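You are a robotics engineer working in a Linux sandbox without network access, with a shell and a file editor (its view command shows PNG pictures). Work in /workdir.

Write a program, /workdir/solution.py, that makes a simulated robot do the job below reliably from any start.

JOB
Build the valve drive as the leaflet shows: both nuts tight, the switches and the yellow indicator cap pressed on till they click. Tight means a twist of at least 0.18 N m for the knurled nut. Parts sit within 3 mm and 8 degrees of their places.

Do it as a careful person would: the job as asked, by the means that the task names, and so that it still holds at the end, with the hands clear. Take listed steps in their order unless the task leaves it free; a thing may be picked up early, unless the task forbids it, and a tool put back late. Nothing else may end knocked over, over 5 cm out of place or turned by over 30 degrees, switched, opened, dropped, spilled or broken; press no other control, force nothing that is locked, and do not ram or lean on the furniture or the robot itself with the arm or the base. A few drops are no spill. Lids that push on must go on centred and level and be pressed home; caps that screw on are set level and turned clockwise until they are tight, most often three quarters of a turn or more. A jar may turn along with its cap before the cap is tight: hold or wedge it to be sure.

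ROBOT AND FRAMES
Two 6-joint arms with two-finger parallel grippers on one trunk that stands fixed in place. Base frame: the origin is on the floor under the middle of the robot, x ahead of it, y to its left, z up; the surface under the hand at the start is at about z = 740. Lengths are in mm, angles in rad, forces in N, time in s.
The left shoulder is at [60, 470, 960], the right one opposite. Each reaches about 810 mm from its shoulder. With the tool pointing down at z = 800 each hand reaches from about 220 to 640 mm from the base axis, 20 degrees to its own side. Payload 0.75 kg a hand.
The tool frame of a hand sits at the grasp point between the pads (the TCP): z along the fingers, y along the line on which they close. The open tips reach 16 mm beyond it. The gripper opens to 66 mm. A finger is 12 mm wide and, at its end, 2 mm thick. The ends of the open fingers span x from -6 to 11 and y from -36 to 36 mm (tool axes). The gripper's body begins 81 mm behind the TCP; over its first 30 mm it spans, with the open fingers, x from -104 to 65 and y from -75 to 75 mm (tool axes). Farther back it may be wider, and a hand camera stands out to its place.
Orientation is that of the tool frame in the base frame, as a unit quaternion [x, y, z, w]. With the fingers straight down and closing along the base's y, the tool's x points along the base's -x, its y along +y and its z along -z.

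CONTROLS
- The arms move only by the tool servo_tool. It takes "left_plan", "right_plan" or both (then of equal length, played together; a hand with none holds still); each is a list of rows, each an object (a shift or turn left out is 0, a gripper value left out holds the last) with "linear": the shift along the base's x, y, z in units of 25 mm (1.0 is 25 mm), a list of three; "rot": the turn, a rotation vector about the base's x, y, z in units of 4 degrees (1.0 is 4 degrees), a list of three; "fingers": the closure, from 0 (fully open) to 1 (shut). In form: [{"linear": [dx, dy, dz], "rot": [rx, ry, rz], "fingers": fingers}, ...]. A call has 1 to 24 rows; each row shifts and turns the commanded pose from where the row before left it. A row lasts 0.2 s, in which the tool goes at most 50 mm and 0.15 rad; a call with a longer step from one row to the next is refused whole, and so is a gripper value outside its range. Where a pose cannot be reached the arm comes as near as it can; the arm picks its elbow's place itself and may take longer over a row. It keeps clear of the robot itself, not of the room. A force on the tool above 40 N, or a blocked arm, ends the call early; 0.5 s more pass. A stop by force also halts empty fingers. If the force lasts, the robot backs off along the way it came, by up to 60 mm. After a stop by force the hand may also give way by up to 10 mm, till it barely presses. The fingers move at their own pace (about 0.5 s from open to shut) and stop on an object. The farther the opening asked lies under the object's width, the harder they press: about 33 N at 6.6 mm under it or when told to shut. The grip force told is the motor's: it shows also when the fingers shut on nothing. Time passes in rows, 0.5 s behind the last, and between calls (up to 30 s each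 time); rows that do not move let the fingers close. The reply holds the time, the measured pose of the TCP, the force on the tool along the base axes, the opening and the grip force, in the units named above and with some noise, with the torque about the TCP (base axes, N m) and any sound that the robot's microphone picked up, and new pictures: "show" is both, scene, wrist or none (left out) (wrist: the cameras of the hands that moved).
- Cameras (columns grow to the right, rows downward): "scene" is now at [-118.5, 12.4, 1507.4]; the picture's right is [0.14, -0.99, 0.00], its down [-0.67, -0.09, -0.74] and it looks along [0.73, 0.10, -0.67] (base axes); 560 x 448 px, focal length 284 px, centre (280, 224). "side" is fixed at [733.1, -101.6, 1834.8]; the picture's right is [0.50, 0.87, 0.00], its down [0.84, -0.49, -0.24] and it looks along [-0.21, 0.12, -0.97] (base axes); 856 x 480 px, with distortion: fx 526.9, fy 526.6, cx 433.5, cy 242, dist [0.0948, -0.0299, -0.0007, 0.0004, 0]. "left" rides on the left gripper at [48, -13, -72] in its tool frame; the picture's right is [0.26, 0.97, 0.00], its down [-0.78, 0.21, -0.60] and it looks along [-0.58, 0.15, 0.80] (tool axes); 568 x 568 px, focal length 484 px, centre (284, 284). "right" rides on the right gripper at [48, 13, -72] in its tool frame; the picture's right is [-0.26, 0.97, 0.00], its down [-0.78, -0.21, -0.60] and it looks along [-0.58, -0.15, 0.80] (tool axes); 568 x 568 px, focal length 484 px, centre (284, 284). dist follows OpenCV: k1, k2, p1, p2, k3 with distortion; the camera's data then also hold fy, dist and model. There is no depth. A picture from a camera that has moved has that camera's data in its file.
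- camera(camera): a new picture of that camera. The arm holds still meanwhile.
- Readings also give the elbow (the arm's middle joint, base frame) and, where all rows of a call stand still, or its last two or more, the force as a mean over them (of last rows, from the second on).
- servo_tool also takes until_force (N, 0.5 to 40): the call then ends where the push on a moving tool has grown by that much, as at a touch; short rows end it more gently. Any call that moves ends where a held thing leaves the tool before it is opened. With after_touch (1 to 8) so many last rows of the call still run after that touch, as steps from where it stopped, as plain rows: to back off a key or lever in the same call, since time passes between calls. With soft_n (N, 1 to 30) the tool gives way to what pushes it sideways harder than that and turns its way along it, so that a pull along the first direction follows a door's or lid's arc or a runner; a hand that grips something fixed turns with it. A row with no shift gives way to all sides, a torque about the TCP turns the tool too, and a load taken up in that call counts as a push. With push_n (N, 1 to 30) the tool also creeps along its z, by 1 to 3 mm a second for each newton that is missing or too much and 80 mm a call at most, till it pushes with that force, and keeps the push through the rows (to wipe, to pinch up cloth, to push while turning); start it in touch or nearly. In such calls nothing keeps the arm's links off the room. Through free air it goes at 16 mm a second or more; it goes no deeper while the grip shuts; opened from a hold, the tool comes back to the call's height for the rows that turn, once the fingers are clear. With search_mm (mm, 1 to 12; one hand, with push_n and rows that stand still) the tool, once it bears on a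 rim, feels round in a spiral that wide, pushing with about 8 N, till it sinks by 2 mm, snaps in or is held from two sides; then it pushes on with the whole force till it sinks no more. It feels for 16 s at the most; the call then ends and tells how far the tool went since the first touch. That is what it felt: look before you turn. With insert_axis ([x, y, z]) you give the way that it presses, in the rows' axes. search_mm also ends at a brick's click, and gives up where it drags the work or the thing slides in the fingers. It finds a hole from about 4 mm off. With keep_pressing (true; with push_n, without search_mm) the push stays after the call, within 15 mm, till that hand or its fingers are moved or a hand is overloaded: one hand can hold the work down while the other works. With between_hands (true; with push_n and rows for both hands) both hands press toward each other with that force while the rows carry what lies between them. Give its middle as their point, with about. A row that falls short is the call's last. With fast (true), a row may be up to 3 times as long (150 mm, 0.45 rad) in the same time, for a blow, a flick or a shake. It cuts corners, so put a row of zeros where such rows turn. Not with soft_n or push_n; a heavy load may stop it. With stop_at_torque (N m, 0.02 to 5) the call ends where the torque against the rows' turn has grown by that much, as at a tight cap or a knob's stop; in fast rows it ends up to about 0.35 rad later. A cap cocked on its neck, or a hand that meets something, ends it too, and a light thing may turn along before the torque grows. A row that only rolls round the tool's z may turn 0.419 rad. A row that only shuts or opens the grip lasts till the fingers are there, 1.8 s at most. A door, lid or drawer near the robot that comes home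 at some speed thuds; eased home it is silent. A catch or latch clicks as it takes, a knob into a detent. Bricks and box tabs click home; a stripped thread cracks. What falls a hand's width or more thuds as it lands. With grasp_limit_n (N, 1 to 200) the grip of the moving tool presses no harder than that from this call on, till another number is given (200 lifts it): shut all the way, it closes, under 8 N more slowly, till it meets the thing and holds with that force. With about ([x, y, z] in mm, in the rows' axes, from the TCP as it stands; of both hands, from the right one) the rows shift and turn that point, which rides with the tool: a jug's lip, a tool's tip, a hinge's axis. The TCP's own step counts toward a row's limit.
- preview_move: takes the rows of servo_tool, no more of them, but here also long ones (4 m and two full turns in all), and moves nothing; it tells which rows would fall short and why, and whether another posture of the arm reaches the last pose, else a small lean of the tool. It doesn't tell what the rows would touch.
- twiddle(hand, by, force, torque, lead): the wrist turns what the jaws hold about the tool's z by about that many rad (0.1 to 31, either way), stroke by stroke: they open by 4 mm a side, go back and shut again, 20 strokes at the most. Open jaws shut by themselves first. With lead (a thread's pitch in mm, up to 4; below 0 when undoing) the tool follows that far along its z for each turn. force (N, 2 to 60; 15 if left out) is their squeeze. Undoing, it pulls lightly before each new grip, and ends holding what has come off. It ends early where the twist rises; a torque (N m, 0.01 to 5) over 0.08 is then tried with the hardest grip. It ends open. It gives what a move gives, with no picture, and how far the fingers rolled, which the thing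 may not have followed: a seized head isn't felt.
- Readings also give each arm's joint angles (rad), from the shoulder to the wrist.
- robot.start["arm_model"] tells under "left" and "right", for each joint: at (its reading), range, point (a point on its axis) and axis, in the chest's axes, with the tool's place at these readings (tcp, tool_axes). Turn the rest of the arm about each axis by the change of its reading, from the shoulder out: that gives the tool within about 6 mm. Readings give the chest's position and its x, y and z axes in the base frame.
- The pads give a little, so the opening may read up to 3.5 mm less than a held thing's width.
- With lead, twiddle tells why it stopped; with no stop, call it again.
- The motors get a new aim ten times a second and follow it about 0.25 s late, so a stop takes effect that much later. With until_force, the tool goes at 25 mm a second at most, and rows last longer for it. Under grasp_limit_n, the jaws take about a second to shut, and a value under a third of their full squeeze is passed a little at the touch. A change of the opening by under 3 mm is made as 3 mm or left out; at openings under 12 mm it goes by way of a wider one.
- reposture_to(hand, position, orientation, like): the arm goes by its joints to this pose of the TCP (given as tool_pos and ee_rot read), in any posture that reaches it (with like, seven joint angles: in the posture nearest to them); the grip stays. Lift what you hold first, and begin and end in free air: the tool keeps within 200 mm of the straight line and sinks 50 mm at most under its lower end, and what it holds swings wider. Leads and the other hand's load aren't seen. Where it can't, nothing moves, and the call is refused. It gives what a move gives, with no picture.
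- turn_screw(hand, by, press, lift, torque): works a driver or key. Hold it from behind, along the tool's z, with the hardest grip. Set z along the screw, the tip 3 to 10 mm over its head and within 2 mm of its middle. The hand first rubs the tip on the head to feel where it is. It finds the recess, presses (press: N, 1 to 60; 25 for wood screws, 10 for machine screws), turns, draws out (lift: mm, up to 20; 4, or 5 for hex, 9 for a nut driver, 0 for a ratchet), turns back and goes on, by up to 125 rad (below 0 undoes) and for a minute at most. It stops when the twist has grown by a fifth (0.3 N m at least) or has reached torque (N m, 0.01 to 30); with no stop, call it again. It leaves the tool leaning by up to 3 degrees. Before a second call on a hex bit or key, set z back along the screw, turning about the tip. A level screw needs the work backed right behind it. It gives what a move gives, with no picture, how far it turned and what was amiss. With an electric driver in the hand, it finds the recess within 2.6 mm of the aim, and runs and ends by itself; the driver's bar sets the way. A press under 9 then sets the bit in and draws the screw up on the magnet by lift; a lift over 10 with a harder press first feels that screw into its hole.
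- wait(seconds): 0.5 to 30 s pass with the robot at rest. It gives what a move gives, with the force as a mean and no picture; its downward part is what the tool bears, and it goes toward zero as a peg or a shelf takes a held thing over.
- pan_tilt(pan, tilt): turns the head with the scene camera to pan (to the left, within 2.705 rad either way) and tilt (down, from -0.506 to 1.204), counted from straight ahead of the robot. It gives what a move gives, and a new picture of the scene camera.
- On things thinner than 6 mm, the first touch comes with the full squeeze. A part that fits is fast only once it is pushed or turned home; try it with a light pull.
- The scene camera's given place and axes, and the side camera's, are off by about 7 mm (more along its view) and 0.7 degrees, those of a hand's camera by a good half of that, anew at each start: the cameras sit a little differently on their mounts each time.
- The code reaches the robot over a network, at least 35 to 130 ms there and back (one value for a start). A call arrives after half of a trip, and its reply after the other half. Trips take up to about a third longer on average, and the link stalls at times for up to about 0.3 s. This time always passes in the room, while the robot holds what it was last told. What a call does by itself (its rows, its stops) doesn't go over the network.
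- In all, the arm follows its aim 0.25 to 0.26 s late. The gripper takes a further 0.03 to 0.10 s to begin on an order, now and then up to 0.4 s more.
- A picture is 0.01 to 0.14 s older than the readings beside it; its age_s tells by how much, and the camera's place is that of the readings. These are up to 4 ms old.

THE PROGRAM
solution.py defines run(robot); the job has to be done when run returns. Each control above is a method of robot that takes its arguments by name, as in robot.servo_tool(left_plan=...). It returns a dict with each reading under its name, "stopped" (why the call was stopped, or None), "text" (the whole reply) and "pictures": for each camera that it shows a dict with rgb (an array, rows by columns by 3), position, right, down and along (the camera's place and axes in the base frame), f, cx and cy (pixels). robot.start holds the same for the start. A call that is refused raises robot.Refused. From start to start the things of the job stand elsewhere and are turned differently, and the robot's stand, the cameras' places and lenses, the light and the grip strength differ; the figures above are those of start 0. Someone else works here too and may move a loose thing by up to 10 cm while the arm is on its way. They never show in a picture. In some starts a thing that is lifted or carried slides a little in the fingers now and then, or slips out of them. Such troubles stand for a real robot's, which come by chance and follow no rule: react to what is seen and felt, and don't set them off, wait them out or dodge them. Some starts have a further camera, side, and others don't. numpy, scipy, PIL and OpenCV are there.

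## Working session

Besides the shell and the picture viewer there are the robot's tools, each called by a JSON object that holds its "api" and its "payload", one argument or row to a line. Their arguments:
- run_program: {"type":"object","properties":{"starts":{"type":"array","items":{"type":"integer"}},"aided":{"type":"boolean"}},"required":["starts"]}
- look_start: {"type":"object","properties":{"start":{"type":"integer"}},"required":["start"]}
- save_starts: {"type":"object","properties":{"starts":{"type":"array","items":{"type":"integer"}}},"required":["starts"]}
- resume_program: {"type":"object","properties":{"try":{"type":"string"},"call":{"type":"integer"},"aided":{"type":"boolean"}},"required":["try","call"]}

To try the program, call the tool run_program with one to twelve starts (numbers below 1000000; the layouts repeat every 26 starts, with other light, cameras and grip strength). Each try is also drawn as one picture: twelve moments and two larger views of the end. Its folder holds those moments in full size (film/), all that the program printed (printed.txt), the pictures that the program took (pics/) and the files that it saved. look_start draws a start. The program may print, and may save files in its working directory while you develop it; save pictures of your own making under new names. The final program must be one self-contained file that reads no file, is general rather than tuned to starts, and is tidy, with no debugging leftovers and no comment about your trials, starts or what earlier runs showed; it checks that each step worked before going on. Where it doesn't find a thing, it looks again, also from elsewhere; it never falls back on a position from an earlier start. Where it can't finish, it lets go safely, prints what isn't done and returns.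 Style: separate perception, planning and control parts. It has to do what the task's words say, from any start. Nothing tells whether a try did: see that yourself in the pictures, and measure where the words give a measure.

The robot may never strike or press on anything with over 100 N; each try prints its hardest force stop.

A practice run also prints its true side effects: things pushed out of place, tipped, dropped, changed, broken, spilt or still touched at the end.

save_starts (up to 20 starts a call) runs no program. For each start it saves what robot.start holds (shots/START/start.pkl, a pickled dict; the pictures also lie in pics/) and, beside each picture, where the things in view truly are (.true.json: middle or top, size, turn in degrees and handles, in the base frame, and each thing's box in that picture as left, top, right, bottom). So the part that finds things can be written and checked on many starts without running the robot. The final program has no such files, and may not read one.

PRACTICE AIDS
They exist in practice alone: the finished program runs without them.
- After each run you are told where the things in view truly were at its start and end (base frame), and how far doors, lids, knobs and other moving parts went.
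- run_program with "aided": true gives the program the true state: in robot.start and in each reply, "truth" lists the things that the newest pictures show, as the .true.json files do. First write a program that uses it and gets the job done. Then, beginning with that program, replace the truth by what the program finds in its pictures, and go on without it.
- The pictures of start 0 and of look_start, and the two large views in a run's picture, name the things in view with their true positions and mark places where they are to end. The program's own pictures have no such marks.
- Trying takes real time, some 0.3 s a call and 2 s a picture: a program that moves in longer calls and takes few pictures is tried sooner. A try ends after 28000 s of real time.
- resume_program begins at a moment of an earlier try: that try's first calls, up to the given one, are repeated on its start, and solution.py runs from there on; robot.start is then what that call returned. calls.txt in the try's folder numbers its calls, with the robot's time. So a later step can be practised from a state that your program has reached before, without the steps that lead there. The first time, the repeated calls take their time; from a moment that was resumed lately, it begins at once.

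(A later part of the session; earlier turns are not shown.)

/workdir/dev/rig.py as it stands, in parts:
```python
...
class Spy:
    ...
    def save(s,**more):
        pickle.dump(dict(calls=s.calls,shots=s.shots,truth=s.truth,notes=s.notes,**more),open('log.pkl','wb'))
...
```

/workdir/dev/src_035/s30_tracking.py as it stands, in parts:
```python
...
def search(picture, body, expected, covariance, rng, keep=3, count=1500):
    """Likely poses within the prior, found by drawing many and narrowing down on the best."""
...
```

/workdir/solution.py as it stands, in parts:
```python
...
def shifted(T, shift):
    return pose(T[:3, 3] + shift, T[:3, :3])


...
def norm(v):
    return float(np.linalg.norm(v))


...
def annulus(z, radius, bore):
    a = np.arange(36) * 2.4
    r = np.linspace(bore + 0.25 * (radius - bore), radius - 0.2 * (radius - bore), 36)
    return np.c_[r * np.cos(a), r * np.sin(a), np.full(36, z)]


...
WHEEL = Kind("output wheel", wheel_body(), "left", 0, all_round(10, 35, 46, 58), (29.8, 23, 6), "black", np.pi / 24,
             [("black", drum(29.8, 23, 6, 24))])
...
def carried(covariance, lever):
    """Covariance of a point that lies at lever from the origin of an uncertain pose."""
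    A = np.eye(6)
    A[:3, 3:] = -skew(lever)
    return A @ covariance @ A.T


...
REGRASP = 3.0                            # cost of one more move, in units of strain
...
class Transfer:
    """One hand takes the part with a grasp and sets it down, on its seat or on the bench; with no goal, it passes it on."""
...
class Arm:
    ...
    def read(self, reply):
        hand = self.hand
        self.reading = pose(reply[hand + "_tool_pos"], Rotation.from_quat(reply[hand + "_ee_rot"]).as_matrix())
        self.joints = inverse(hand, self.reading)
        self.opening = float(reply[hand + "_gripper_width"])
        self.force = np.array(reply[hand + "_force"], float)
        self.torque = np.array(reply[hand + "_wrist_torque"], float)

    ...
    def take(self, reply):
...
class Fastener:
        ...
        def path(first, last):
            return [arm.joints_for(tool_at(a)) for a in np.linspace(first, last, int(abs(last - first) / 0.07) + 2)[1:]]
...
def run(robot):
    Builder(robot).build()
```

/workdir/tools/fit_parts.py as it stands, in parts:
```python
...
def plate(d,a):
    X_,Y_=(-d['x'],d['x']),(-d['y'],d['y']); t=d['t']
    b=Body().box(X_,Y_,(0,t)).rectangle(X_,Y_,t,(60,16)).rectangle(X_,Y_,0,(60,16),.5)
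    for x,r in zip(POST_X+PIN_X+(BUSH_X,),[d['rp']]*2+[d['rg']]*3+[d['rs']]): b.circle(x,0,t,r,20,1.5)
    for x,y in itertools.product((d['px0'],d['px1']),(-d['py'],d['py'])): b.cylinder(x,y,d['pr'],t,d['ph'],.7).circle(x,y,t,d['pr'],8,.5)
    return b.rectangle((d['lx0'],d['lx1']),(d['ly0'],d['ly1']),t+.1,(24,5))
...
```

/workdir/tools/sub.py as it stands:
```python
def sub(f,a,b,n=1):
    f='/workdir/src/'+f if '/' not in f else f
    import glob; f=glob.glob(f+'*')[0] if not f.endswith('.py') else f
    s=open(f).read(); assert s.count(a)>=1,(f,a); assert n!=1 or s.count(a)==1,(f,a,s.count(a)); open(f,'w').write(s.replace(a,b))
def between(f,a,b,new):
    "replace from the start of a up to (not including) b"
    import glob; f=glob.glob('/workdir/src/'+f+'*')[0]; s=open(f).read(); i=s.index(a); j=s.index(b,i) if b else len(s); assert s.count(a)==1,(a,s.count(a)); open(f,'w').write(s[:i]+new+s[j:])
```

```bash
cd /workdir; cp solution.py /tmp/before.py; python3 - <<'E'
import sys; sys.path.insert(0,'tools')
from sub import sub
sub('s22',"    side = annulus(0, radius + 0.2, radius + 0.2) + np.linspace(0.8 * bottom + 0.2 * top, 0.2 * bottom + 0.8 * top, 36)[:, None] * Z",
"    side = (annulus(0, radius + 0.2, radius + 0.2)\n            + np.linspace(0.8 * bottom + 0.2 * top, 0.2 * bottom + 0.8 * top, 36)[:, None] * Z)")
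sub('s38',"and all(norm(place - step.seat[:3, 3] - step.kind.height / 2 * Z) > (6, 14)[step.kind.colour == part.kind.colour]",
"and all(norm(place - step.seat[:3, 3] - step.kind.height / 2 * Z)\n                        > (6, 14)[step.kind.colour == part.kind.colour]")
sub('s42',"cv2.MORPH_BLACKHAT, cv2.getStructuringElement(cv2.MORPH_ELLIPSE, (35, 35)))","cv2.MORPH_BLACKHAT,\n                            cv2.getStructuringElement(cv2.MORPH_ELLIPSE, (35, 35)))")
sub('s42',"carried(spread, -expected[:3, 2] * kind.height / 2), rng, 2 + 2 * (kind is WHEEL))","carried(spread, -expected[:3, 2] * kind.height / 2), rng,\n                        2 + 2 * (kind is WHEEL))")
sub('s45',"for azimuth, lean, ahead in itertools.product(azimuths, range(-180, 180, 8), depths * (tumbled and not makeshift)):","for azimuth, lean, ahead in itertools.product(azimuths, range(-180, 180, 8),\n                                                          depths * (tumbled and not makeshift)):")
sub('s45',"moves[i], moves[:, i] = ((rows + row).min((1, 2)) + REGRASP for rows, row in ((leave, take[i]), (take, leave[i])))","moves[i], moves[:, i] = ((rows + row).min((1, 2)) + REGRASP\n                                         for rows, row in ((leave, take[i]), (take, leave[i])))")
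sub('s45',"options.append((cost + after / 10, Transfer(hand, width, near_end @ grasp, shifted(plate.pose, shift), False)))","options.append((cost + after / 10,\n                                Transfer(hand, width, near_end @ grasp, shifted(plate.pose, shift), False)))")
sub('s45',"merit = (length - 1) * (1 - lean / 130) / (1 + care * (0.3 * run[:length].mean() + 0.15 * run[:length].max()))","merit = ((length - 1) * (1 - lean / 130)\n                         / (1 + care * (0.3 * run[:length].mean() + 0.15 * run[:length].max())))")
E
python3 tools/build.py; python3 -c "
import ast
print(ast.dump(ast.parse(open('/tmp/before.py').read()))==ast.dump(ast.parse(open('/workdir/solution.py').read())))"; tail -60 solution.py; grep -n "print(" solution.py; cp solution.py dev/solution_036.py
```

```text
/workdir/solution.py 3231 lines; unused: [] ; long: 0 
True
            part.pose = self.room.calibration.casting() @ (step.seat if part.fast else step.rest)

    def advance(self, step):
        """Make the next move of a step; True once the step is seen to be done."""
        room, parts = self.room, self.candidates(step)
        part, place = parts[0], room.on_casting(parts[0].pose)
        if not part.threaded:
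            if not step.holds(place):
                self.bring(step, parts)
                return False
            if not self.eyes.check_on_casting(part, step):
                raise Setback("the %s is not in its place" % part.kind.name)
        if part.kind is NUT and not part.fast:
            self.fastener.tighten(step, part)
        elif part.kind in PRESSED and not part.fast:
            self.fastener.press(step, part)
        else:
            room.fit(step, part)
        return step in room.fitted

    def carry_out(self, step):
        reason, upset = "the %s does not stay in its place" % step.kind.name, False
        for _ in range(MOST_MOVES):
            try:
                self.handler.free_hands()
                if upset:
                    upset = False
                    self.eyes.relocate_casting()
                if self.advance(step):
                    return
            except Setback as setback:
                reason, upset = str(setback), True
        raise Setback(reason)

    def withdraw(self):
        """Leave both hands empty and clear of the work."""
        for _ in range(3):
            try:
                self.handler.free_hands()
                for arm in self.arms.values():
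                    self.eyes.park(arm)
                return
            except Setback as setback:
                print("While withdrawing:", setback)

    def build(self):
        try:
            self.eyes.survey()
            for step in STEPS:
                self.carry_out(step)
        except Setback as setback:
            print("Stopped:", setback)
        finally:
            self.withdraw()
        undone = [step.kind.name for step in STEPS if step not in self.room.fitted]
        print("Not done: " + ", ".join(undone) if undone else "The valve drive is built.")


def run(robot):
    Builder(robot).build()
3215:                print("While withdrawing:", setback)
3223:            print("Stopped:", setback)
3227:        print("Not done: " + ", ".join(undone) if undone else "The valve drive is built.")
```

{"api": "run_program", "payload": {
  "starts": [182,184,186,188,189,190,193,195,196,198,200,201]
}}

```text
start 182: the program ran to its end; ended at 1162 s after 690 calls; force stops 0; side effects: none; picture: runs/036_start182/film.png
truly, at the start (base frame, mm): valve drive casting middle [476.0, 11.0, 788.0], turned 9.0 degrees; drive motor middle [600.0, 208.0, 759.0], turned 11.0 degrees; small gear middle [473.0, 256.0, 752.0], turned 36.0 degrees; medium gear middle [580.0, 318.0, 752.0], turned 35.0 degrees; large gear middle [554.0, 451.0, 747.0], turned -70.0 degrees; output wheel middle [483.0, 458.0, 774.0], turned -8.0 degrees; top plate middle [609.0, -309.0, 760.0], turned -77.0 degrees; spacer sleeve middle [426.0, 444.0, 766.0], turned 19.0 degrees; switch cam middle [479.0, -162.0, 749.0], turned 102.0 degrees; spacer sleeve middle [545.0, 257.0, 771.0], turned 38.0 degrees; switch cam middle [452.0, -243.0, 749.0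], turned -102.0 degrees; knurled nut middle [426.0, -144.0, 753.0], turned -74.0 degrees; limit switch middle [631.0, -137.0, 746.0], turned -89.0 degrees; knurled nut middle [396.0, -279.0, 747.0], turned -93.0 degrees; limit switch middle [508.0, -383.0, 746.0], turned 175.0 degrees; indicator cap middle [435.0, -338.0, 752.0], turned -94.0 degrees
truly, at the end (base frame, mm): valve drive casting middle [476.0, 11.0, 788.0], turned 9.0 degrees; drive motor middle [422.0, 3.0, 778.0], turned 20.0 degrees; small gear middle [442.0, 6.0, 793.0], turned -2.0 degrees; medium gear middle [466.0, 10.0, 800.0], turned -29.0 degrees; large gear middle [493.0, 14.0, 807.0], turned -152.0 degrees; output wheel middle [522.0, 18.0, 817.0], turned -93.0 degrees; top plate middle [477.0, 11.0, 822.0], turned 8.0 degrees; spacer sleeve middle [571.0, 25.0, 790.0], turned 36.0 degrees; switch cam middle [523.0, 16.0, 825.0], turned 9.0 degrees; spacer sleeve middle [381.0, -4.0, 790.0], turned 97.0 degrees; switch cam middle [522.0, 16.0, 834.0], turned 5.0 degrees; knurled nut middle [381.0, -3.0, 828.0], turned 81.0 degrees; limit switch middle [493.0, -3.0, 831.0], turned -171.0 degrees; knurled nut middle [571.0, 25.0, 828.0], turned -126.0 degrees; limit switch middle [488.0, 28.0, 831.0], turned 8.0 degrees; indicator cap middle [522.0, 18.0, 850.0], turned 13.0 degrees
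The valve drive is built.

start 184: the program ran to its end; ended at 1131 s after 656 calls; force stops 0; side effects: none; picture: runs/036_start184/film.png
truly, at the start (base frame, mm): valve drive casting middle [416.0, 132.0, 788.0], turned 42.0 degrees; drive motor middle [431.0, 496.0, 759.0], turned -103.0 degrees; small gear middle [382.0, 415.0, 752.0], turned -26.0 degrees; medium gear middle [353.0, 349.0, 752.0], turned 22.0 degrees; large gear middle [433.0, 554.0, 747.0], turned -72.0 degrees; output wheel middle [305.0, 552.0, 774.0], turned 162.0 degrees; top plate middle [524.0, -161.0, 757.0], turned 158.0 degrees; spacer sleeve middle [438.0, 302.0, 771.0], turned 4.0 degrees; switch cam middle [421.0, -111.0, 749.0], turned -76.0 degrees; spacer sleeve middle [426.0, 379.0, 771.0], turned 27.0 degrees; switch cam middle [437.0, -59.0, 749.0], turned -174.0 degrees; knurled nut middle [473.0, -303.0, 747.0], turned -129.0 degrees; limit switch middle [345.0, -177.0, 754.0], turned -90.0 degrees; knurled nut middle [333.0, -134.0, 752.0], turned -163.0 degrees; limit switch middle [384.0, -144.0, 751.0], turned 80.0 degrees; indicator cap middle [392.0, -297.0, 747.0], turned 116.0 degrees
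truly, at the end (base frame, mm): valve drive casting middle [413.0, 133.0, 788.0], turned 41.0 degrees; drive motor middle [372.0, 97.0, 778.0], turned -62.0 degrees; small gear middle [388.0, 111.0, 793.0], turned 40.0 degrees; medium gear middle [406.0, 127.0, 800.0], turned 116.0 degrees; large gear middle [426.0, 145.0, 807.0], turned -58.0 degrees; output wheel middle [449.0, 164.0, 817.0], turned -156.0 degrees; top plate middle [413.0, 133.0, 822.0], turned 41.0 degrees; spacer sleeve middle [341.0, 69.0, 790.0], turned 45.0 degrees; switch cam middle [450.0, 162.0, 825.0], turned 40.0 degrees; spacer sleeve middle [485.0, 196.0, 790.0], turned 65.0 degrees; switch cam middle [450.0, 163.0, 834.0], turned 42.0 degrees; knurled nut middle [485.0, 197.0, 828.0], turned 139.0 degrees; limit switch middle [413.0, 154.0, 831.0], turned 41.0 degrees; knurled nut middle [341.0, 70.0, 828.0], turned -102.0 degrees; limit switch middle [434.0, 130.0, 831.0], turned 41.0 degrees; indicator cap middle [449.0, 164.0, 850.0], turned -139.0 degrees
The valve drive is built.

start 186: the program ran to its end; ended at 1187 s after 726 calls; force stops 1, the hardest at 40 N; side effects: none; picture: runs/036_start186/film.png
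truly, at the start (base frame, mm): valve drive casting middle [540.0, -11.0, 788.0], turned 14.0 degrees; drive motor middle [633.0, 415.0, 754.0], turned -20.0 degrees; small gear middle [670.0, 172.0, 747.0], turned -6.0 degrees; medium gear middle [476.0, 208.0, 752.0], turned 133.0 degrees; large gear middle [448.0, 413.0, 747.0], turned -145.0 degrees; output wheel middle [582.0, 201.0, 779.0], turned -157.0 degrees; top plate middle [650.0, -417.0, 758.0], turned -112.0 degrees; spacer sleeve middle [528.0, 298.0, 771.0], turned 151.0 degrees; switch cam middle [518.0, -240.0, 749.0], turned 46.0 degrees; spacer sleeve middle [573.0, 337.0, 771.0], turned 157.0 degrees; switch cam middle [578.0, -321.0, 749.0], turned -128.0 degrees; knurled nut middle [622.0, -247.0, 752.0], turned 119.0 degrees; limit switch middle [515.0, -444.0, 746.0], turned -69.0 degrees; knurled nut middle [472.0, -388.0, 753.0], turned -101.0 degrees; limit switch middle [514.0, -370.0, 751.0], turned -40.0 degrees; indicator cap middle [692.0, -259.0, 747.0], turned -3.0 degrees
truly, at the end (base frame, mm): valve drive casting middle [539.0, -7.0, 788.0], turned 16.0 degrees; drive motor middle [486.0, -22.0, 778.0], turned 71.0 degrees; small gear middle [506.0, -16.0, 793.0], turned -18.0 degrees; medium gear middle [529.0, -9.0, 800.0], turned 50.0 degrees; large gear middle [555.0, -2.0, 807.0], turned 128.0 degrees; output wheel middle [584.0, 6.0, 817.0], turned 142.0 degrees; top plate middle [539.0, -7.0, 822.0], turned 15.0 degrees; spacer sleeve middle [446.0, -32.0, 790.0], turned 97.0 degrees; switch cam middle [584.0, 4.0, 825.0], turned 18.0 degrees; spacer sleeve middle [632.0, 19.0, 790.0], turned 19.0 degrees; switch cam middle [585.0, 4.0, 834.0], turned 18.0 degrees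; knurled nut middle [446.0, -33.0, 828.0], turned 112.0 degrees; limit switch middle [548.0, 13.0, 831.0], turned 15.0 degrees; knurled nut middle [631.0, 19.0, 828.0], turned -114.0 degrees; limit switch middle [557.0, -18.0, 831.0], turned 15.0 degrees; indicator cap middle [584.0, 6.0, 850.0], turned 16.0 degrees
The valve drive is built.

start 188: the program ran to its end; ended at 1258 s after 803 calls; force stops 0; side effects: none; picture: runs/036_start188/film.png
truly, at the start (base frame, mm): valve drive casting middle [555.0, -16.0, 788.0], turned 134.0 degrees; drive motor middle [606.0, 186.0, 759.0], turned -10.0 degrees; small gear middle [499.0, 336.0, 752.0], turned -76.0 degrees; medium gear middle [570.0, 346.0, 752.0], turned -57.0 degrees; large gear middle [582.0, 283.0, 752.0], turned 163.0 degrees; output wheel middle [630.0, 412.0, 774.0], turned 80.0 degrees; top plate middle [614.0, -422.0, 757.0], turned 89.0 degrees; spacer sleeve middle [525.0, 267.0, 771.0], turned 107.0 degrees; switch cam middle [534.0, -363.0, 749.0], turned -52.0 degrees; spacer sleeve middle [593.0, 234.0, 771.0], turned 22.0 degrees; switch cam middle [684.0, -249.0, 744.0], turned -17.0 degrees; knurled nut middle [495.0, -210.0, 752.0], turned -90.0 degrees; limit switch middle [482.0, -405.0, 751.0], turned 176.0 degrees; knurled nut middle [601.0, -202.0, 752.0], turned 53.0 degrees; limit switch middle [542.0, -292.0, 751.0], turned 170.0 degrees; indicator cap middle [555.0, -454.0, 747.0], turned 65.0 degrees
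truly, at the end (base frame, mm): valve drive casting middle [555.0, -15.0, 788.0], turned 134.0 degrees; drive motor middle [593.0, -55.0, 778.0], turned 53.0 degrees; small gear middle [579.0, -39.0, 793.0], turned -11.0 degrees; medium gear middle [562.0, -23.0, 800.0], turned -157.0 degrees; large gear middle [543.0, -3.0, 807.0], turned -128.0 degrees; output wheel middle [522.0, 18.0, 817.0], turned 34.0 degrees; top plate middle [555.0, -15.0, 822.0], turned 134.0 degrees; spacer sleeve middle [488.0, 53.0, 790.0], turned 50.0 degrees; switch cam middle [523.0, 20.0, 825.0], turned 136.0 degrees; spacer sleeve middle [622.0, -84.0, 790.0], turned 50.0 degrees; switch cam middle [524.0, 20.0, 834.0], turned 135.0 degrees; knurled nut middle [488.0, 53.0, 828.0], turned -135.0 degrees; limit switch middle [534.0, -16.0, 831.0], turned 136.0 degrees; knurled nut middle [622.0, -84.0, 828.0], turned -2.0 degrees; limit switch middle [557.0, 6.0, 831.0], turned 134.0 degrees; indicator cap middle [522.0, 18.0, 850.0], turned 133.0 degrees
The valve drive is built.

start 189: the program ran to its end; ended at 1121 s after 689 calls; force stops 0; side effects: none; picture: runs/036_start189/film.png
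truly, at the start (base frame, mm): valve drive casting middle [539.0, -65.0, 788.0], turned 177.0 degrees; drive motor middle [539.0, 372.0, 759.0], turned 25.0 degrees; small gear middle [490.0, 260.0, 752.0], turned -60.0 degrees; medium gear middle [651.0, 378.0, 752.0], turned -107.0 degrees; large gear middle [572.0, 195.0, 752.0], turned 79.0 degrees; output wheel middle [575.0, 271.0, 779.0], turned -146.0 degrees; top plate middle [664.0, -296.0, 759.0], turned 79.0 degrees; spacer sleeve middle [447.0, 318.0, 766.0], turned 80.0 degrees; switch cam middle [564.0, -433.0, 744.0], turned 158.0 degrees; spacer sleeve middle [668.0, 299.0, 771.0], turned -39.0 degrees; switch cam middle [656.0, -451.0, 744.0], turned -43.0 degrees; knurled nut middle [450.0, -279.0, 750.0], turned -120.0 degrees; limit switch middle [479.0, -374.0, 751.0], turned -87.0 degrees; knurled nut middle [452.0, -453.0, 747.0], turned -33.0 degrees; limit switch middle [542.0, -385.0, 751.0], turned -96.0 degrees; indicator cap middle [549.0, -344.0, 752.0], turned -177.0 degrees
truly, at the end (base frame, mm): valve drive casting middle [538.0, -65.0, 788.0], turned 177.0 degrees; drive motor middle [593.0, -68.0, 778.0], turned 43.0 degrees; small gear middle [572.0, -68.0, 793.0], turned -51.0 degrees; medium gear middle [548.0, -66.0, 800.0], turned -132.0 degrees; large gear middle [521.0, -64.0, 807.0], turned -66.0 degrees; output wheel middle [491.0, -63.0, 817.0], turned 141.0 degrees; top plate middle [538.0, -65.0, 822.0], turned 176.0 degrees; spacer sleeve middle [442.0, -59.0, 790.0], turned -27.0 degrees; switch cam middle [492.0, -61.0, 825.0], turned 177.0 degrees; spacer sleeve middle [634.0, -71.0, 790.0], turned -8.0 degrees; switch cam middle [491.0, -61.0, 834.0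], turned 177.0 degrees; knurled nut middle [634.0, -71.0, 828.0], turned 80.0 degrees; limit switch middle [525.0, -48.0, 831.0], turned -3.0 degrees; knurled nut middle [443.0, -60.0, 828.0], turned -118.0 degrees; limit switch middle [523.0, -80.0, 831.0], turned 176.0 degrees; indicator cap middle [491.0, -63.0, 850.0], turned 176.0 degrees
The valve drive is built.

start 190: the program ran to its end; ended at 1188 s after 710 calls; force stops 0; side effects: none; picture: runs/036_start190/film.png
truly, at the start (base frame, mm): valve drive casting middle [507.0, 130.0, 788.0], turned 165.0 degrees; drive motor middle [519.0, 448.0, 759.0], turned 150.0 degrees; small gear middle [542.0, 558.0, 747.0], turned -144.0 degrees; medium gear middle [459.0, 496.0, 752.0], turned -115.0 degrees; large gear middle [457.0, 404.0, 752.0], turned -32.0 degrees; output wheel middle [520.0, 297.0, 779.0], turned -9.0 degrees; top plate middle [631.0, -126.0, 756.0], turned 4.0 degrees; spacer sleeve middle [633.0, 493.0, 766.0], turned 145.0 degrees; switch cam middle [517.0, -172.0, 749.0], turned 23.0 degrees; spacer sleeve middle [570.0, 400.0, 771.0], turned -19.0 degrees; switch cam middle [449.0, -193.0, 749.0], turned -101.0 degrees; knurled nut middle [476.0, -42.0, 753.0], turned -102.0 degrees; limit switch middle [469.0, -295.0, 746.0], turned -150.0 degrees; knurled nut middle [576.0, -198.0, 752.0], turned 62.0 degrees; limit switch middle [398.0, -270.0, 746.0], turned 70.0 degrees; indicator cap middle [576.0, -50.0, 752.0], turned 132.0 degrees
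truly, at the end (base frame, mm): valve drive casting middle [506.0, 130.0, 788.0], turned 166.0 degrees; drive motor middle [559.0, 116.0, 778.0], turned 95.0 degrees; small gear middle [539.0, 121.0, 793.0], turned -169.0 degrees; medium gear middle [516.0, 127.0, 800.0], turned -162.0 degrees; large gear middle [490.0, 134.0, 807.0], turned -143.0 degrees; output wheel middle [461.0, 141.0, 817.0], turned -143.0 degrees; top plate middle [506.0, 130.0, 822.0], turned 166.0 degrees; spacer sleeve middle [413.0, 154.0, 790.0], turned 101.0 degrees; switch cam middle [461.0, 143.0, 825.0], turned 167.0 degrees; spacer sleeve middle [599.0, 106.0, 790.0], turned -73.0 degrees; switch cam middle [461.0, 143.0, 834.0], turned 167.0 degrees; knurled nut middle [599.0, 106.0, 828.0], turned -115.0 degrees; limit switch middle [488.0, 118.0, 831.0], turned 166.0 degrees; knurled nut middle [413.0, 154.0, 828.0], turned 16.0 degrees; limit switch middle [496.0, 149.0, 831.0], turned -14.0 degrees; indicator cap middle [461.0, 141.0, 850.0], turned -15.0 degrees
The valve drive is built.

start 193: the program ran to its end; ended at 1222 s after 737 calls; force stops 0; side effects: none; picture: runs/036_start193/film.png
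truly, at the start (base frame, mm): valve drive casting middle [455.0, 82.0, 788.0], turned 17.0 degrees; drive motor middle [500.0, 365.0, 759.0], turned 36.0 degrees; small gear middle [496.0, 296.0, 752.0], turned -26.0 degrees; medium gear middle [589.0, 344.0, 752.0], turned 87.0 degrees; large gear middle [426.0, 464.0, 747.0], turned -53.0 degrees; output wheel middle [597.0, 271.0, 779.0], turned -154.0 degrees; top plate middle [600.0, -209.0, 760.0], turned 113.0 degrees; spacer sleeve middle [441.0, 341.0, 771.0], turned 134.0 degrees; switch cam middle [505.0, -282.0, 749.0], turned 87.0 degrees; spacer sleeve middle [505.0, 223.0, 771.0], turned -130.0 degrees; switch cam middle [440.0, -150.0, 749.0], turned -120.0 degrees; knurled nut middle [592.0, -385.0, 747.0], turned 61.0 degrees; limit switch middle [440.0, -267.0, 754.0], turned -90.0 degrees; knurled nut middle [381.0, -214.0, 747.0], turned 76.0 degrees; limit switch middle [501.0, -400.0, 746.0], turned 39.0 degrees; indicator cap middle [432.0, -392.0, 747.0], turned 165.0 degrees
truly, at the end (base frame, mm): valve drive casting middle [454.0, 83.0, 788.0], turned 16.0 degrees; drive motor middle [401.0, 67.0, 778.0], turned 52.0 degrees; small gear middle [422.0, 74.0, 793.0], turned -168.0 degrees; medium gear middle [445.0, 80.0, 800.0], turned -32.0 degrees; large gear middle [471.0, 88.0, 807.0], turned -146.0 degrees; output wheel middle [499.0, 96.0, 817.0], turned 65.0 degrees; top plate middle [454.0, 83.0, 822.0], turned 16.0 degrees; spacer sleeve middle [547.0, 110.0, 790.0], turned 105.0 degrees; switch cam middle [499.0, 94.0, 825.0], turned 17.0 degrees; spacer sleeve middle [362.0, 56.0, 790.0], turned -114.0 degrees; switch cam middle [499.0, 94.0, 834.0], turned 18.0 degrees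; knurled nut middle [546.0, 110.0, 828.0], turned 13.0 degrees; limit switch middle [471.0, 71.0, 831.0], turned 15.0 degrees; knurled nut middle [362.0, 56.0, 828.0], turned 23.0 degrees; limit switch middle [463.0, 102.0, 831.0], turned -164.0 degrees; indicator cap middle [499.0, 96.0, 850.0], turned -164.0 degrees
The valve drive is built.

start 195: the program ran to its end; ended at 1202 s after 720 calls; force stops 0; side effects: none; picture: runs/036_start195/film.png
truly, at the start (base frame, mm): valve drive casting middle [553.0, 129.0, 788.0], turned 106.0 degrees; drive motor middle [578.0, 497.0, 759.0], turned 80.0 degrees; small gear middle [437.0, 457.0, 752.0], turned -99.0 degrees; medium gear middle [512.0, 379.0, 752.0], turned 60.0 degrees; large gear middle [529.0, 441.0, 752.0], turned 86.0 degrees; output wheel middle [494.0, 559.0, 774.0], turned -109.0 degrees; top plate middle [555.0, -88.0, 761.0], turned 0.0 degrees; spacer sleeve middle [506.0, 497.0, 771.0], turned 62.0 degrees; switch cam middle [564.0, -44.0, 749.0], turned -109.0 degrees; spacer sleeve middle [632.0, 411.0, 766.0], turned -152.0 degrees; switch cam middle [503.0, -150.0, 749.0], turned -90.0 degrees; knurled nut middle [395.0, -78.0, 747.0], turned -73.0 degrees; limit switch middle [422.0, -284.0, 746.0], turned 12.0 degrees; knurled nut middle [400.0, -174.0, 749.0], turned 70.0 degrees; limit switch middle [530.0, -298.0, 746.0], turned -129.0 degrees; indicator cap middle [635.0, -143.0, 747.0], turned -6.0 degrees
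truly, at the end (base frame, mm): valve drive casting middle [546.0, 125.0, 788.0], turned 102.0 degrees; drive motor middle [559.0, 72.0, 778.0], turned -7.0 degrees; small gear middle [554.0, 92.0, 793.0], turned 145.0 degrees; large gear middle [543.0, 142.0, 807.0], turned 54.0 degrees; output wheel middle [536.0, 171.0, 817.0], turned 104.0 degrees; top plate middle [546.0, 126.0, 822.0], turned 103.0 degrees; spacer sleeve middle [526.0, 219.0, 790.0], turned -50.0 degrees; switch cam middle [538.0, 172.0, 825.0], turned 104.0 degrees; spacer sleeve middle [567.0, 31.0, 790.0], turned 134.0 degrees; switch cam middle [538.0, 172.0, 834.0], turned 104.0 degrees; knurled nut middle [567.0, 31.0, 828.0], turned -126.0 degrees; limit switch middle [559.0, 143.0, 831.0], turned 102.0 degrees; knurled nut middle [526.0, 219.0, 828.0], turned -102.0 degrees; limit switch middle [528.0, 136.0, 831.0], turned 103.0 degrees; indicator cap middle [536.0, 171.0, 850.0], turned -77.0 degrees; gear tray middle [515.0, 410.0, 750.0], turned -90.0 degrees
The valve drive is built.

start 196: the program ran to its end; ended at 1064 s after 671 calls; force stops 1, the hardest at 40 N; side effects: none; picture: runs/036_start196/film.png
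truly, at the start (base frame, mm): valve drive casting middle [560.0, 94.0, 788.0], turned -4.0 degrees; drive motor middle [527.0, 425.0, 759.0], turned 120.0 degrees; small gear middle [476.0, 407.0, 752.0], turned -114.0 degrees; medium gear middle [527.0, 262.0, 752.0], turned 143.0 degrees; large gear middle [543.0, 330.0, 752.0], turned -75.0 degrees; output wheel middle [626.0, 270.0, 779.0], turned 97.0 degrees; top plate middle [660.0, -170.0, 760.0], turned -109.0 degrees; spacer sleeve middle [481.0, 348.0, 771.0], turned 64.0 degrees; switch cam middle [446.0, -201.0, 744.0], turned 171.0 degrees; spacer sleeve middle [610.0, 376.0, 771.0], turned 119.0 degrees; switch cam middle [552.0, -153.0, 749.0], turned -49.0 degrees; knurled nut middle [536.0, -207.0, 752.0], turned 41.0 degrees; limit switch middle [489.0, -201.0, 751.0], turned 57.0 degrees; knurled nut middle [486.0, -351.0, 747.0], turned 36.0 degrees; limit switch middle [567.0, -283.0, 751.0], turned 128.0 degrees; indicator cap middle [575.0, -352.0, 747.0], turned 124.0 degrees
truly, at the end (base frame, mm): valve drive casting middle [562.0, 93.0, 788.0], turned -4.0 degrees; drive motor middle [507.0, 98.0, 778.0], turned 90.0 degrees; small gear middle [527.0, 96.0, 793.0], turned -171.0 degrees; medium gear middle [551.0, 94.0, 800.0], turned 120.0 degrees; large gear middle [578.0, 92.0, 807.0], turned -119.0 degrees; output wheel middle [608.0, 90.0, 817.0], turned 66.0 degrees; top plate middle [561.0, 93.0, 822.0], turned -4.0 degrees; spacer sleeve middle [466.0, 100.0, 790.0], turned 59.0 degrees; switch cam middle [608.0, 88.0, 825.0], turned -6.0 degrees; spacer sleeve middle [657.0, 86.0, 790.0], turned 162.0 degrees; switch cam middle [608.0, 88.0, 834.0], turned -1.0 degrees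; knurled nut middle [466.0, 101.0, 828.0], turned -29.0 degrees; limit switch middle [574.0, 76.0, 831.0], turned 176.0 degrees; knurled nut middle [657.0, 86.0, 828.0], turned 84.0 degrees; limit switch middle [576.0, 108.0, 831.0], turned -5.0 degrees; indicator cap middle [608.0, 90.0, 850.0], turned 175.0 degrees
The valve drive is built.

start 198: the program ran to its end; ended at 1074 s after 674 calls; force stops 0; side effects: none; picture: runs/036_start198/film.png
truly, at the start (base frame, mm): valve drive casting middle [526.0, 113.0, 788.0], turned 164.0 degrees; drive motor middle [446.0, 465.0, 759.0], turned 130.0 degrees; small gear middle [544.0, 378.0, 752.0], turned -69.0 degrees; medium gear middle [491.0, 327.0, 752.0], turned -176.0 degrees; large gear middle [507.0, 473.0, 752.0], turned -74.0 degrees; output wheel middle [633.0, 368.0, 774.0], turned 172.0 degrees; top plate middle [604.0, -246.0, 760.0], turned 88.0 degrees; spacer sleeve middle [522.0, 425.0, 771.0], turned -34.0 degrees; switch cam middle [561.0, -142.0, 749.0], turned 152.0 degrees; spacer sleeve middle [565.0, 316.0, 771.0], turned 175.0 degrees; switch cam middle [509.0, -58.0, 749.0], turned 56.0 degrees; knurled nut middle [554.0, -54.0, 752.0], turned 82.0 degrees; limit switch middle [357.0, -125.0, 746.0], turned 124.0 degrees; knurled nut middle [399.0, -73.0, 749.0], turned 10.0 degrees; limit switch middle [428.0, -221.0, 751.0], turned 104.0 degrees; indicator cap middle [542.0, -234.0, 752.0], turned 138.0 degrees
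truly, at the end (base frame, mm): valve drive casting middle [526.0, 113.0, 788.0], turned 164.0 degrees; drive motor middle [578.0, 98.0, 778.0], turned 14.0 degrees; small gear middle [558.0, 104.0, 793.0], turned -102.0 degrees; medium gear middle [535.0, 110.0, 800.0], turned 154.0 degrees; large gear middle [509.0, 117.0, 807.0], turned 134.0 degrees; output wheel middle [480.0, 125.0, 817.0], turned 41.0 degrees; top plate middle [526.0, 113.0, 822.0], turned 164.0 degrees; spacer sleeve middle [433.0, 139.0, 790.0], turned -89.0 degrees; switch cam middle [481.0, 127.0, 825.0], turned 165.0 degrees; spacer sleeve middle [619.0, 87.0, 790.0], turned 126.0 degrees; switch cam middle [481.0, 127.0, 834.0], turned 164.0 degrees; knurled nut middle [618.0, 87.0, 828.0], turned 104.0 degrees; limit switch middle [517.0, 132.0, 831.0], turned 164.0 degrees; knurled nut middle [433.0, 138.0, 828.0], turned 152.0 degrees; limit switch middle [508.0, 101.0, 831.0], turned 165.0 degrees; indicator cap middle [480.0, 125.0, 850.0], turned 165.0 degrees
The valve drive is built.

start 200: the program ran to its end; ended at 1618 s after 905 calls; force stops 0; side effects: none; picture: runs/036_start200/film.png
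truly, at the start (base frame, mm): valve drive casting middle [577.0, 11.0, 788.0], turned 14.0 degrees; drive motor middle [480.0, 407.0, 754.0], turned 35.0 degrees; small gear middle [668.0, 400.0, 747.0], turned 17.0 degrees; medium gear middle [479.0, 157.0, 752.0], turned -97.0 degrees; large gear middle [557.0, 280.0, 752.0], turned -176.0 degrees; output wheel middle [674.0, 205.0, 774.0], turned -176.0 degrees; top plate middle [619.0, -442.0, 756.0], turned -83.0 degrees; spacer sleeve middle [623.0, 159.0, 771.0], turned 90.0 degrees; switch cam middle [529.0, -280.0, 749.0], turned -15.0 degrees; spacer sleeve middle [609.0, 325.0, 771.0], turned 77.0 degrees; switch cam middle [573.0, -272.0, 749.0], turned 34.0 degrees; knurled nut middle [496.0, -405.0, 752.0], turned -117.0 degrees; limit switch middle [438.0, -420.0, 746.0], turned 73.0 degrees; knurled nut middle [476.0, -262.0, 752.0], turned 43.0 degrees; limit switch middle [494.0, -368.0, 751.0], turned -91.0 degrees; indicator cap middle [530.0, -342.0, 752.0], turned -106.0 degrees
truly, at the end (base frame, mm): valve drive casting middle [569.0, 25.0, 788.0], turned 8.0 degrees; drive motor middle [515.0, 18.0, 778.0], turned -158.0 degrees; small gear middle [535.0, 20.0, 793.0], turned -39.0 degrees; medium gear middle [559.0, 24.0, 800.0], turned 163.0 degrees; large gear middle [586.0, 27.0, 807.0], turned 92.0 degrees; output wheel middle [615.0, 31.0, 817.0], turned 149.0 degrees; top plate middle [569.0, 25.0, 822.0], turned 7.0 degrees; spacer sleeve middle [474.0, 12.0, 790.0], turned 62.0 degrees; switch cam middle [616.0, 29.0, 825.0], turned 9.0 degrees; spacer sleeve middle [665.0, 38.0, 790.0], turned -47.0 degrees; switch cam middle [616.0, 29.0, 834.0], turned 7.0 degrees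; knurled nut middle [664.0, 38.0, 828.0], turned 94.0 degrees; limit switch middle [581.0, 42.0, 831.0], turned 7.0 degrees; knurled nut middle [474.0, 12.0, 828.0], turned 67.0 degrees; limit switch middle [585.0, 11.0, 831.0], turned 7.0 degrees; indicator cap middle [615.0, 31.0, 850.0], turned 7.0 degrees
The valve drive is built.

start 201: the program ran to its end; ended at 1130 s after 683 calls; force stops 0; side effects: none; picture: runs/036_start201/film.png
truly, at the start (base frame, mm): valve drive casting middle [498.0, 29.0, 788.0], turned 38.0 degrees; drive motor middle [437.0, 351.0, 759.0], turned 15.0 degrees; small gear middle [473.0, 302.0, 752.0], turned 165.0 degrees; medium gear middle [532.0, 327.0, 752.0], turned 41.0 degrees; large gear middle [545.0, 462.0, 747.0], turned 54.0 degrees; output wheel middle [632.0, 303.0, 774.0], turned -42.0 degrees; top plate middle [606.0, -286.0, 759.0], turned 149.0 degrees; spacer sleeve middle [521.0, 390.0, 771.0], turned -160.0 degrees; switch cam middle [434.0, -334.0, 749.0], turned 120.0 degrees; spacer sleeve middle [432.0, 453.0, 766.0], turned -22.0 degrees; switch cam middle [406.0, -270.0, 744.0], turned -113.0 degrees; knurled nut middle [427.0, -399.0, 747.0], turned -13.0 degrees; limit switch middle [512.0, -400.0, 746.0], turned -113.0 degrees; knurled nut middle [494.0, -167.0, 752.0], turned 150.0 degrees; limit switch middle [567.0, -403.0, 746.0], turned 121.0 degrees; indicator cap middle [451.0, -140.0, 752.0], turned -5.0 degrees
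truly, at the end (base frame, mm): valve drive casting middle [498.0, 29.0, 788.0], turned 38.0 degrees; drive motor middle [455.0, -5.0, 778.0], turned -148.0 degrees; small gear middle [471.0, 8.0, 793.0], turned 123.0 degrees; medium gear middle [490.0, 23.0, 800.0], turned -21.0 degrees; large gear middle [512.0, 40.0, 807.0], turned -4.0 degrees; output wheel middle [535.0, 58.0, 817.0], turned -55.0 degrees; top plate middle [498.0, 28.0, 822.0], turned 37.0 degrees; spacer sleeve middle [422.0, -29.0, 790.0], turned 128.0 degrees; switch cam middle [536.0, 56.0, 825.0], turned 36.0 degrees; spacer sleeve middle [574.0, 88.0, 790.0], turned -129.0 degrees; switch cam middle [537.0, 56.0, 834.0], turned 36.0 degrees; knurled nut middle [574.0, 88.0, 828.0], turned -30.0 degrees; limit switch middle [519.0, 24.0, 831.0], turned 38.0 degrees; knurled nut middle [422.0, -29.0, 828.0], turned -61.0 degrees; limit switch middle [500.0, 50.0, 831.0], turned 37.0 degrees; indicator cap middle [535.0, 58.0, 850.0], turned 38.0 degrees
The valve drive is built.
```

```bash
cd /workdir; ls runs/036_start195 runs/036_start195/film; ls runs/036_start195/pics | wc -l; head -c 1500 runs/036_start195/calls.txt; echo; sed -n 1,140p src/s22_job.py
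```

```text
runs/036_start195:
calls.txt
film
film.png
pics
printed.txt
solution.py

runs/036_start195/film:
00_0s.png
01_41s.png
02_84s.png
03_144s.png
04_201s.png
05_288s.png
06_402s.png
07_557s.png
08_732s.png
09_902s.png
10_1057s.png
11_1202s.png
296
1 0.8 s reposture_to
2 3.2 s servo_tool
3 4.0 s reposture_to
4 7.0 s servo_tool
5 8.3 s pan_tilt
6 8.5 s camera
7 8.8 s camera
8 10.0 s reposture_to
9 12.8 s servo_tool
10 12.9 s camera
11 17.3 s servo_tool
12 17.3 s camera
13 19.8 s servo_tool
14 19.8 s camera
15 22.1 s servo_tool
16 22.2 s camera
17 25.0 s servo_tool
18 25.1 s camera
19 28.7 s servo_tool
20 28.8 s camera
21 32.2 s servo_tool
22 32.3 s camera
23 35.7 s servo_tool
24 36.5 s reposture_to
25 40.5 s servo_tool
26 40.6 s camera
27 42.4 s servo_tool
28 42.5 s camera
29 45.0 s servo_tool
30 45.0 s camera
31 48.3 s servo_tool
32 48.4 s camera
33 52.1 s servo_tool
34 52.2 s camera
35 55.5 s servo_tool
36 55.6 s camera
37 59.7 s servo_tool
38 59.8 s camera
39 64.6 s servo_tool
40 65.3 s reposture_to
41 68.2 s servo_tool
42 68.2 s camera
43 69.8 s servo_tool
44 71.2 s servo_tool
45 72.2 s servo_tool
46 73.8 s servo_tool
47 73.9 s camera
48 77.9 s servo_tool
49 78.0 s camera
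50 80.6 s servo_tool
51 80.7 s camera
52 81.8 s servo_tool
53 82.6 s servo_tool
54 84.0 s servo_tool
55 85.3 s servo_tool
56 87.1 s servo_tool
57 88.1 s servo_tool
58 88.2 s camera
59 93.5 s servo_tool
60 93.6 s camera
61 95.0 s servo_tool
62 96.4 s servo_tool
63 97.2 s servo_tool
64 98.2 s servo_tool
65 99.9 s servo_tool
66 99.9 s camera
67 105.2 s servo_tool
68 105.2 s camera
69 107.1 s servo_tool
70 107.2 s camera
71 108.9 s servo_tool
72 110.0 s servo_tool
73 111.0 s servo_tool
74 112.6 s servo_tool
75 113.6 s servo_tool
76 115.4 s servo_tool
77
from s20_models import *  # LINK

# =====================================================================================
# The job: the kinds of part, how each can be held, and the leaflet's steps
# =====================================================================================


def annulus(z, radius, bore):
    a = np.arange(36) * 2.4
    r = np.linspace(bore + 0.25 * (radius - bore), radius - 0.2 * (radius - bore), 36)
    return np.c_[r * np.cos(a), r * np.sin(a), np.full(36, z)]


def drum(top, radius, bore, bottom=0.0):
    """Points on the top, on the bottom and on the side of a round body."""
    side = (annulus(0, radius + 0.2, radius + 0.2)
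            + np.linspace(0.8 * bottom + 0.2 * top, 0.2 * bottom + 0.8 * top, 36)[:, None] * Z)
    return [annulus(top, radius, bore), annulus(bottom, radius, bore), side]


def lattice(xs, ys, zs):
    return np.array(list(itertools.product(xs, ys, zs)), float)


def lying(down, centre, height):
    """The pose on a level plane of a part whose direction down points at the plane from this height."""
    R = rot_x(np.pi) if down[2] > 0.999 else rot(shortest_turn(np.asarray(down, float), -Z))
    return pose(height * Z - R @ centre, R)


def balance(body):
    """A part's centre of mass, and the poses in which it lies firmly, from the most upright one on."""
    if body.hulls:
        corners, planes = body.hulls[0]
        centre = corners.mean(0)
        faces = [(n, ((body.corners() - centre) @ n).max()) for n in planes[:, :3]]
    else:
        _, _, radii, bottoms, tops = body.cylinders[body.cylinders[:, 1] == 0].T
        centre = np.average((bottoms + tops) / 2, weights=radii ** 2 * (tops - bottoms)) * Z
        profile = np.vstack([np.c_[side * radii, zs - centre[2]] for side in (-1, 1) for zs in (bottoms, tops)])
        hull, faces = ConvexHull(profile), []
        for (out, up, offset), ends in zip(hull.equations, profile[hull.simplices]):
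            along = ends @ [-up, out]
            if out > -1e-6 and min(-along.min(), along.max()) > -0.19 * offset:
                faces.append((np.array([out, 0, up]), -offset))
    return centre, [lying(down, centre, height) for down, height in sorted(faces, key=lambda face: face[0][2])]


class Kind:
    """A kind of part. Its frame is under its middle, with z up as it is fitted."""

    def __init__(self, name, body, side, copies, holds, face, colour, yaw_period=0.0, marks=None, reversible=False):
        self.name, self.body = name, body
        self.side = side                 # the tray that it lies on or near
        self.copies = copies             # turns about z that leave it the same; 0 for a round part
        self.holds = holds               # (azimuths, width, places for the fingertips from best to worst)
        self.face = face                 # (height, radius, bore) of its most telling round face
        self.colour = colour
        self.marks = marks or [(colour, drum(*face))]         # (colour, faces that show it); the first is searched for
        self.yaw_period = yaw_period     # of the teeth, or of the whole outline
        self.reversible = reversible     # the same either way up
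        corners = body.corners()
        self.height = float(corners[:, 2].max())
        self.radius = float(np.linalg.norm(corners[:, :2], axis=1).max())
        self.centre, self.lies = balance(body)


def all_round(width, *heights):
    return [([0], width, [(0, 0, z) for z in heights])]


def gear_kind(name, teeth, colour):
    return Kind(name, gear_body(teeth), "left", 0, all_round(11, 7.5), (5.8, teeth / 2 - 1, 3), colour,
                2 * np.pi / teeth)


def cam_kind(colour):
    azimuths = [a + turn for a in (-8, 0, 8, 57, 65, 75, 90, 105, 115, 123) for turn in (0, 180)]
    holds = [([a], 27.2 if abs(wrap(a, 180)) < 30 else 23, [(0, -2.1 * (abs(wrap(a, 180)) < 30), z) for z in (2.2, 4.8)])
             for a in azimuths]
    return Kind(colour + " cam", cam_body(), "right", 1, holds, (9, 11.5, 6.3), colour, 2 * np.pi, reversible=True)


MOTOR = Kind("motor", motor_body(), "left", 0, all_round(28, 8.5, 12) + all_round(11, 21), (29, 6, 1.5), "gold", np.pi / 6,
             [("gold", drum(29, 6, 1.5, 19)), ("steel", drum(19, 12.5, 7)[:2])])
GEARS = gear_kind("white gear", 30, "white"), gear_kind("yellow gear", 36, "yellow"), gear_kind("red gear", 42, "red")
WHEEL = Kind("output wheel", wheel_body(), "left", 0, all_round(10, 35, 46, 58), (29.8, 23, 6), "black", np.pi / 24,
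             [("black", drum(29.8, 23, 6, 24))])
SLEEVE = Kind("sleeve", sleeve_body(), "left", 0, all_round(18, 30, 42), (52, 9, 5), "beige", reversible=True)
TOP_PLATE = Kind("top plate", plate_body(), "right", 1,
                 [([0, 180], 52, [(x, 0, z) for z in (-2.5, 1.2) for x in (0, -12, 12, -26, 26)])], None, "teal",
                 marks=[("teal", [lattice(range(-83, -26, 4), (-19.5, -14.7), [PLATE])])])
NUT = Kind("nut", nut_body(), "right", 0, all_round(26, 3.5, 7), (14, 12.3, 4.6), "brass",
           marks=[("brass", drum(14, 12.3, 4.6, 4.1))])
SWITCH = Kind("switch", switch_body(), "right", 2, [([0], 12, [(0, 0, 8)]), ([90], 28, [(0, 0, z) for z in (8, 3, -2)])],
              (18.8, 3.5, 0), "dark",
              marks=[("faint orange", [lattice((-2, 0, 2), (-1, 1), [18.8])]
                      + [lattice((-2.5, -1, 1, 2.5), [y], [17.9]) for y in (-2.45, 2.45)]),
                     ("dark", [np.vstack([lattice((-10, -7, 7, 10), (-5.7, 5.7), (4, 7, 12)),
                                          lattice((-11, -8, 8, 11), (-3, 3), (0, 16.7))])])])
CAMS = cam_kind("green"), cam_kind("orange")
CAP = Kind("indicator cap", cap_body(), "right", 2, [(range(0, 180, 15), 26, [(0, 0, 3.5), (0, 0, 6.5)])],
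           (15, 11.5, 0), "yellow", np.pi)


class Step:
    """One part of the leaflet: its seat on the casting, and the heights at which it meets a guide."""

    def __init__(self, kind, x, y, z, *entries, proud=0.0):
        self.kind, self.seat, self.entries = kind, pose([x, y, z]), entries
        self.rest = shifted(self.seat, proud * Z)      # where it lies till it is screwed or pressed home

    def holds(self, T):
        """Whether a part at this pose (casting's frame) is in its place, fastened or not."""
        yaw = wrap(heading(T[:3, 0]), 2 * np.pi / self.kind.copies) if self.kind.copies else 0.0
        return (norm(T[:2, 3] - self.seat[:2, 3]) < 4 and self.seat[2, 3] - 4 < T[2, 3] < self.rest[2, 3] + 2.5
                and angle_between(T[:3, 2], Z) < 5 * DEG and abs(yaw) < 5.5 * DEG)


PLATE_Z = DECK + 52
PLATE_TOP = PLATE_Z + PLATE
SHAFT_TOP = 110.5
THREAD_PITCH, NUT_WIDTH = 1.25, 24.5
STEPS = ([Step(MOTOR, MOTOR_X, 0, DECK, RING_TOP)]
         + [Step(gear, x, 0, z, PIN_TOP + 1) for gear, x, z in zip(GEARS, PIN_X, SHOULDERS)]
         + [Step(WHEEL, BUSH_X, 0, SHAFT_TOP - 69, BUSH_TOP)]
         + [Step(SLEEVE, x, 0, DECK, POST_TOP) for x in POST_X]
         + [Step(TOP_PLATE, 0, 0, PLATE_Z, SHAFT_TOP, POST_TOP)]
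         + [Step(NUT, x, 0, PLATE_TOP, POST_TOP, proud=7.2) for x in POST_X]
         + [Step(SWITCH, SWITCH_X, y, PLATE_TOP, PLATE_Z + 13, proud=1.7) for y in (-SWITCH_Y, SWITCH_Y)]
         + [Step(cam, BUSH_X, 0, PLATE_TOP + 9 * i, SHAFT_TOP) for i, cam in enumerate(CAMS)]
         + [Step(CAP, BUSH_X, 0, SHAFT_TOP - 8.2, SHAFT_TOP, proud=2.0)])
KINDS = list(dict.fromkeys(step.kind for step in STEPS))

# Parts that click home: the height of the face to press on, the fingers' opening, and the fingers' azimuths.
PRESSED = {SWITCH: (16.7, 14.0, [a + turn for a in (90, 78, 102, 66, 114) for turn in (0, 180)]),
           CAP: (15.0, 6.0, range(0, 360, 15))}
```

View /workdir/runs/036_start195/film.png

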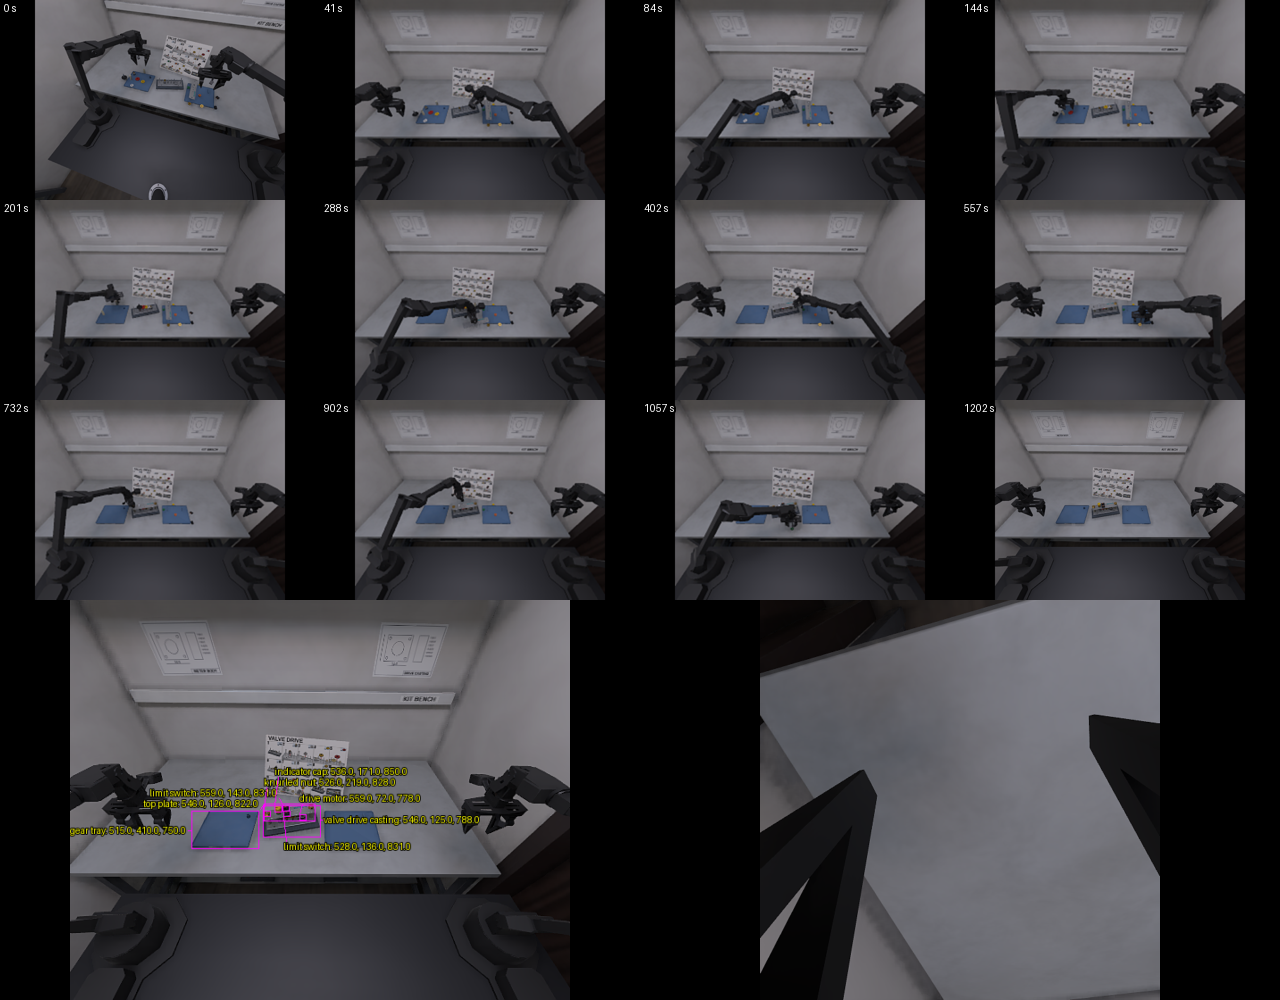

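```bash
cd /workdir; python3 - <<'E'
import glob,os,re
from PIL import Image, ImageDraw
starts=[182,184,186,188,189,190,193,195,196,198,200,201]
W=400
im=Image.new('RGB',(W*4,W*3))
for i,s in enumerate(starts):
    fs=sorted([f for f in glob.glob(f'runs/036_start{s}/pics/*.png') if re.search('left|right',os.path.basename(f))],key=lambda f:int(os.path.basename(f).split('_')[0]))
    p=Image.open(fs[-1]).convert('RGB').resize((W,W),Image.LANCZOS)
    ImageDraw.Draw(p).text((4,4),f'{s} {os.path.basename(fs[-1])}',fill=(255,255,0))
    im.paste(p,((i%4)*W,(i//4)*W))
im.save('/tmp/m.png')
E
ls runs/036_start195/pics | tail -8; ls *.png dev/*.png 2>/dev/null | head -30
```

```text
763_left.json
763_left.png
765_left.json
765_left.png
767_left.json
767_left.png
776_left.json
776_left.png
```

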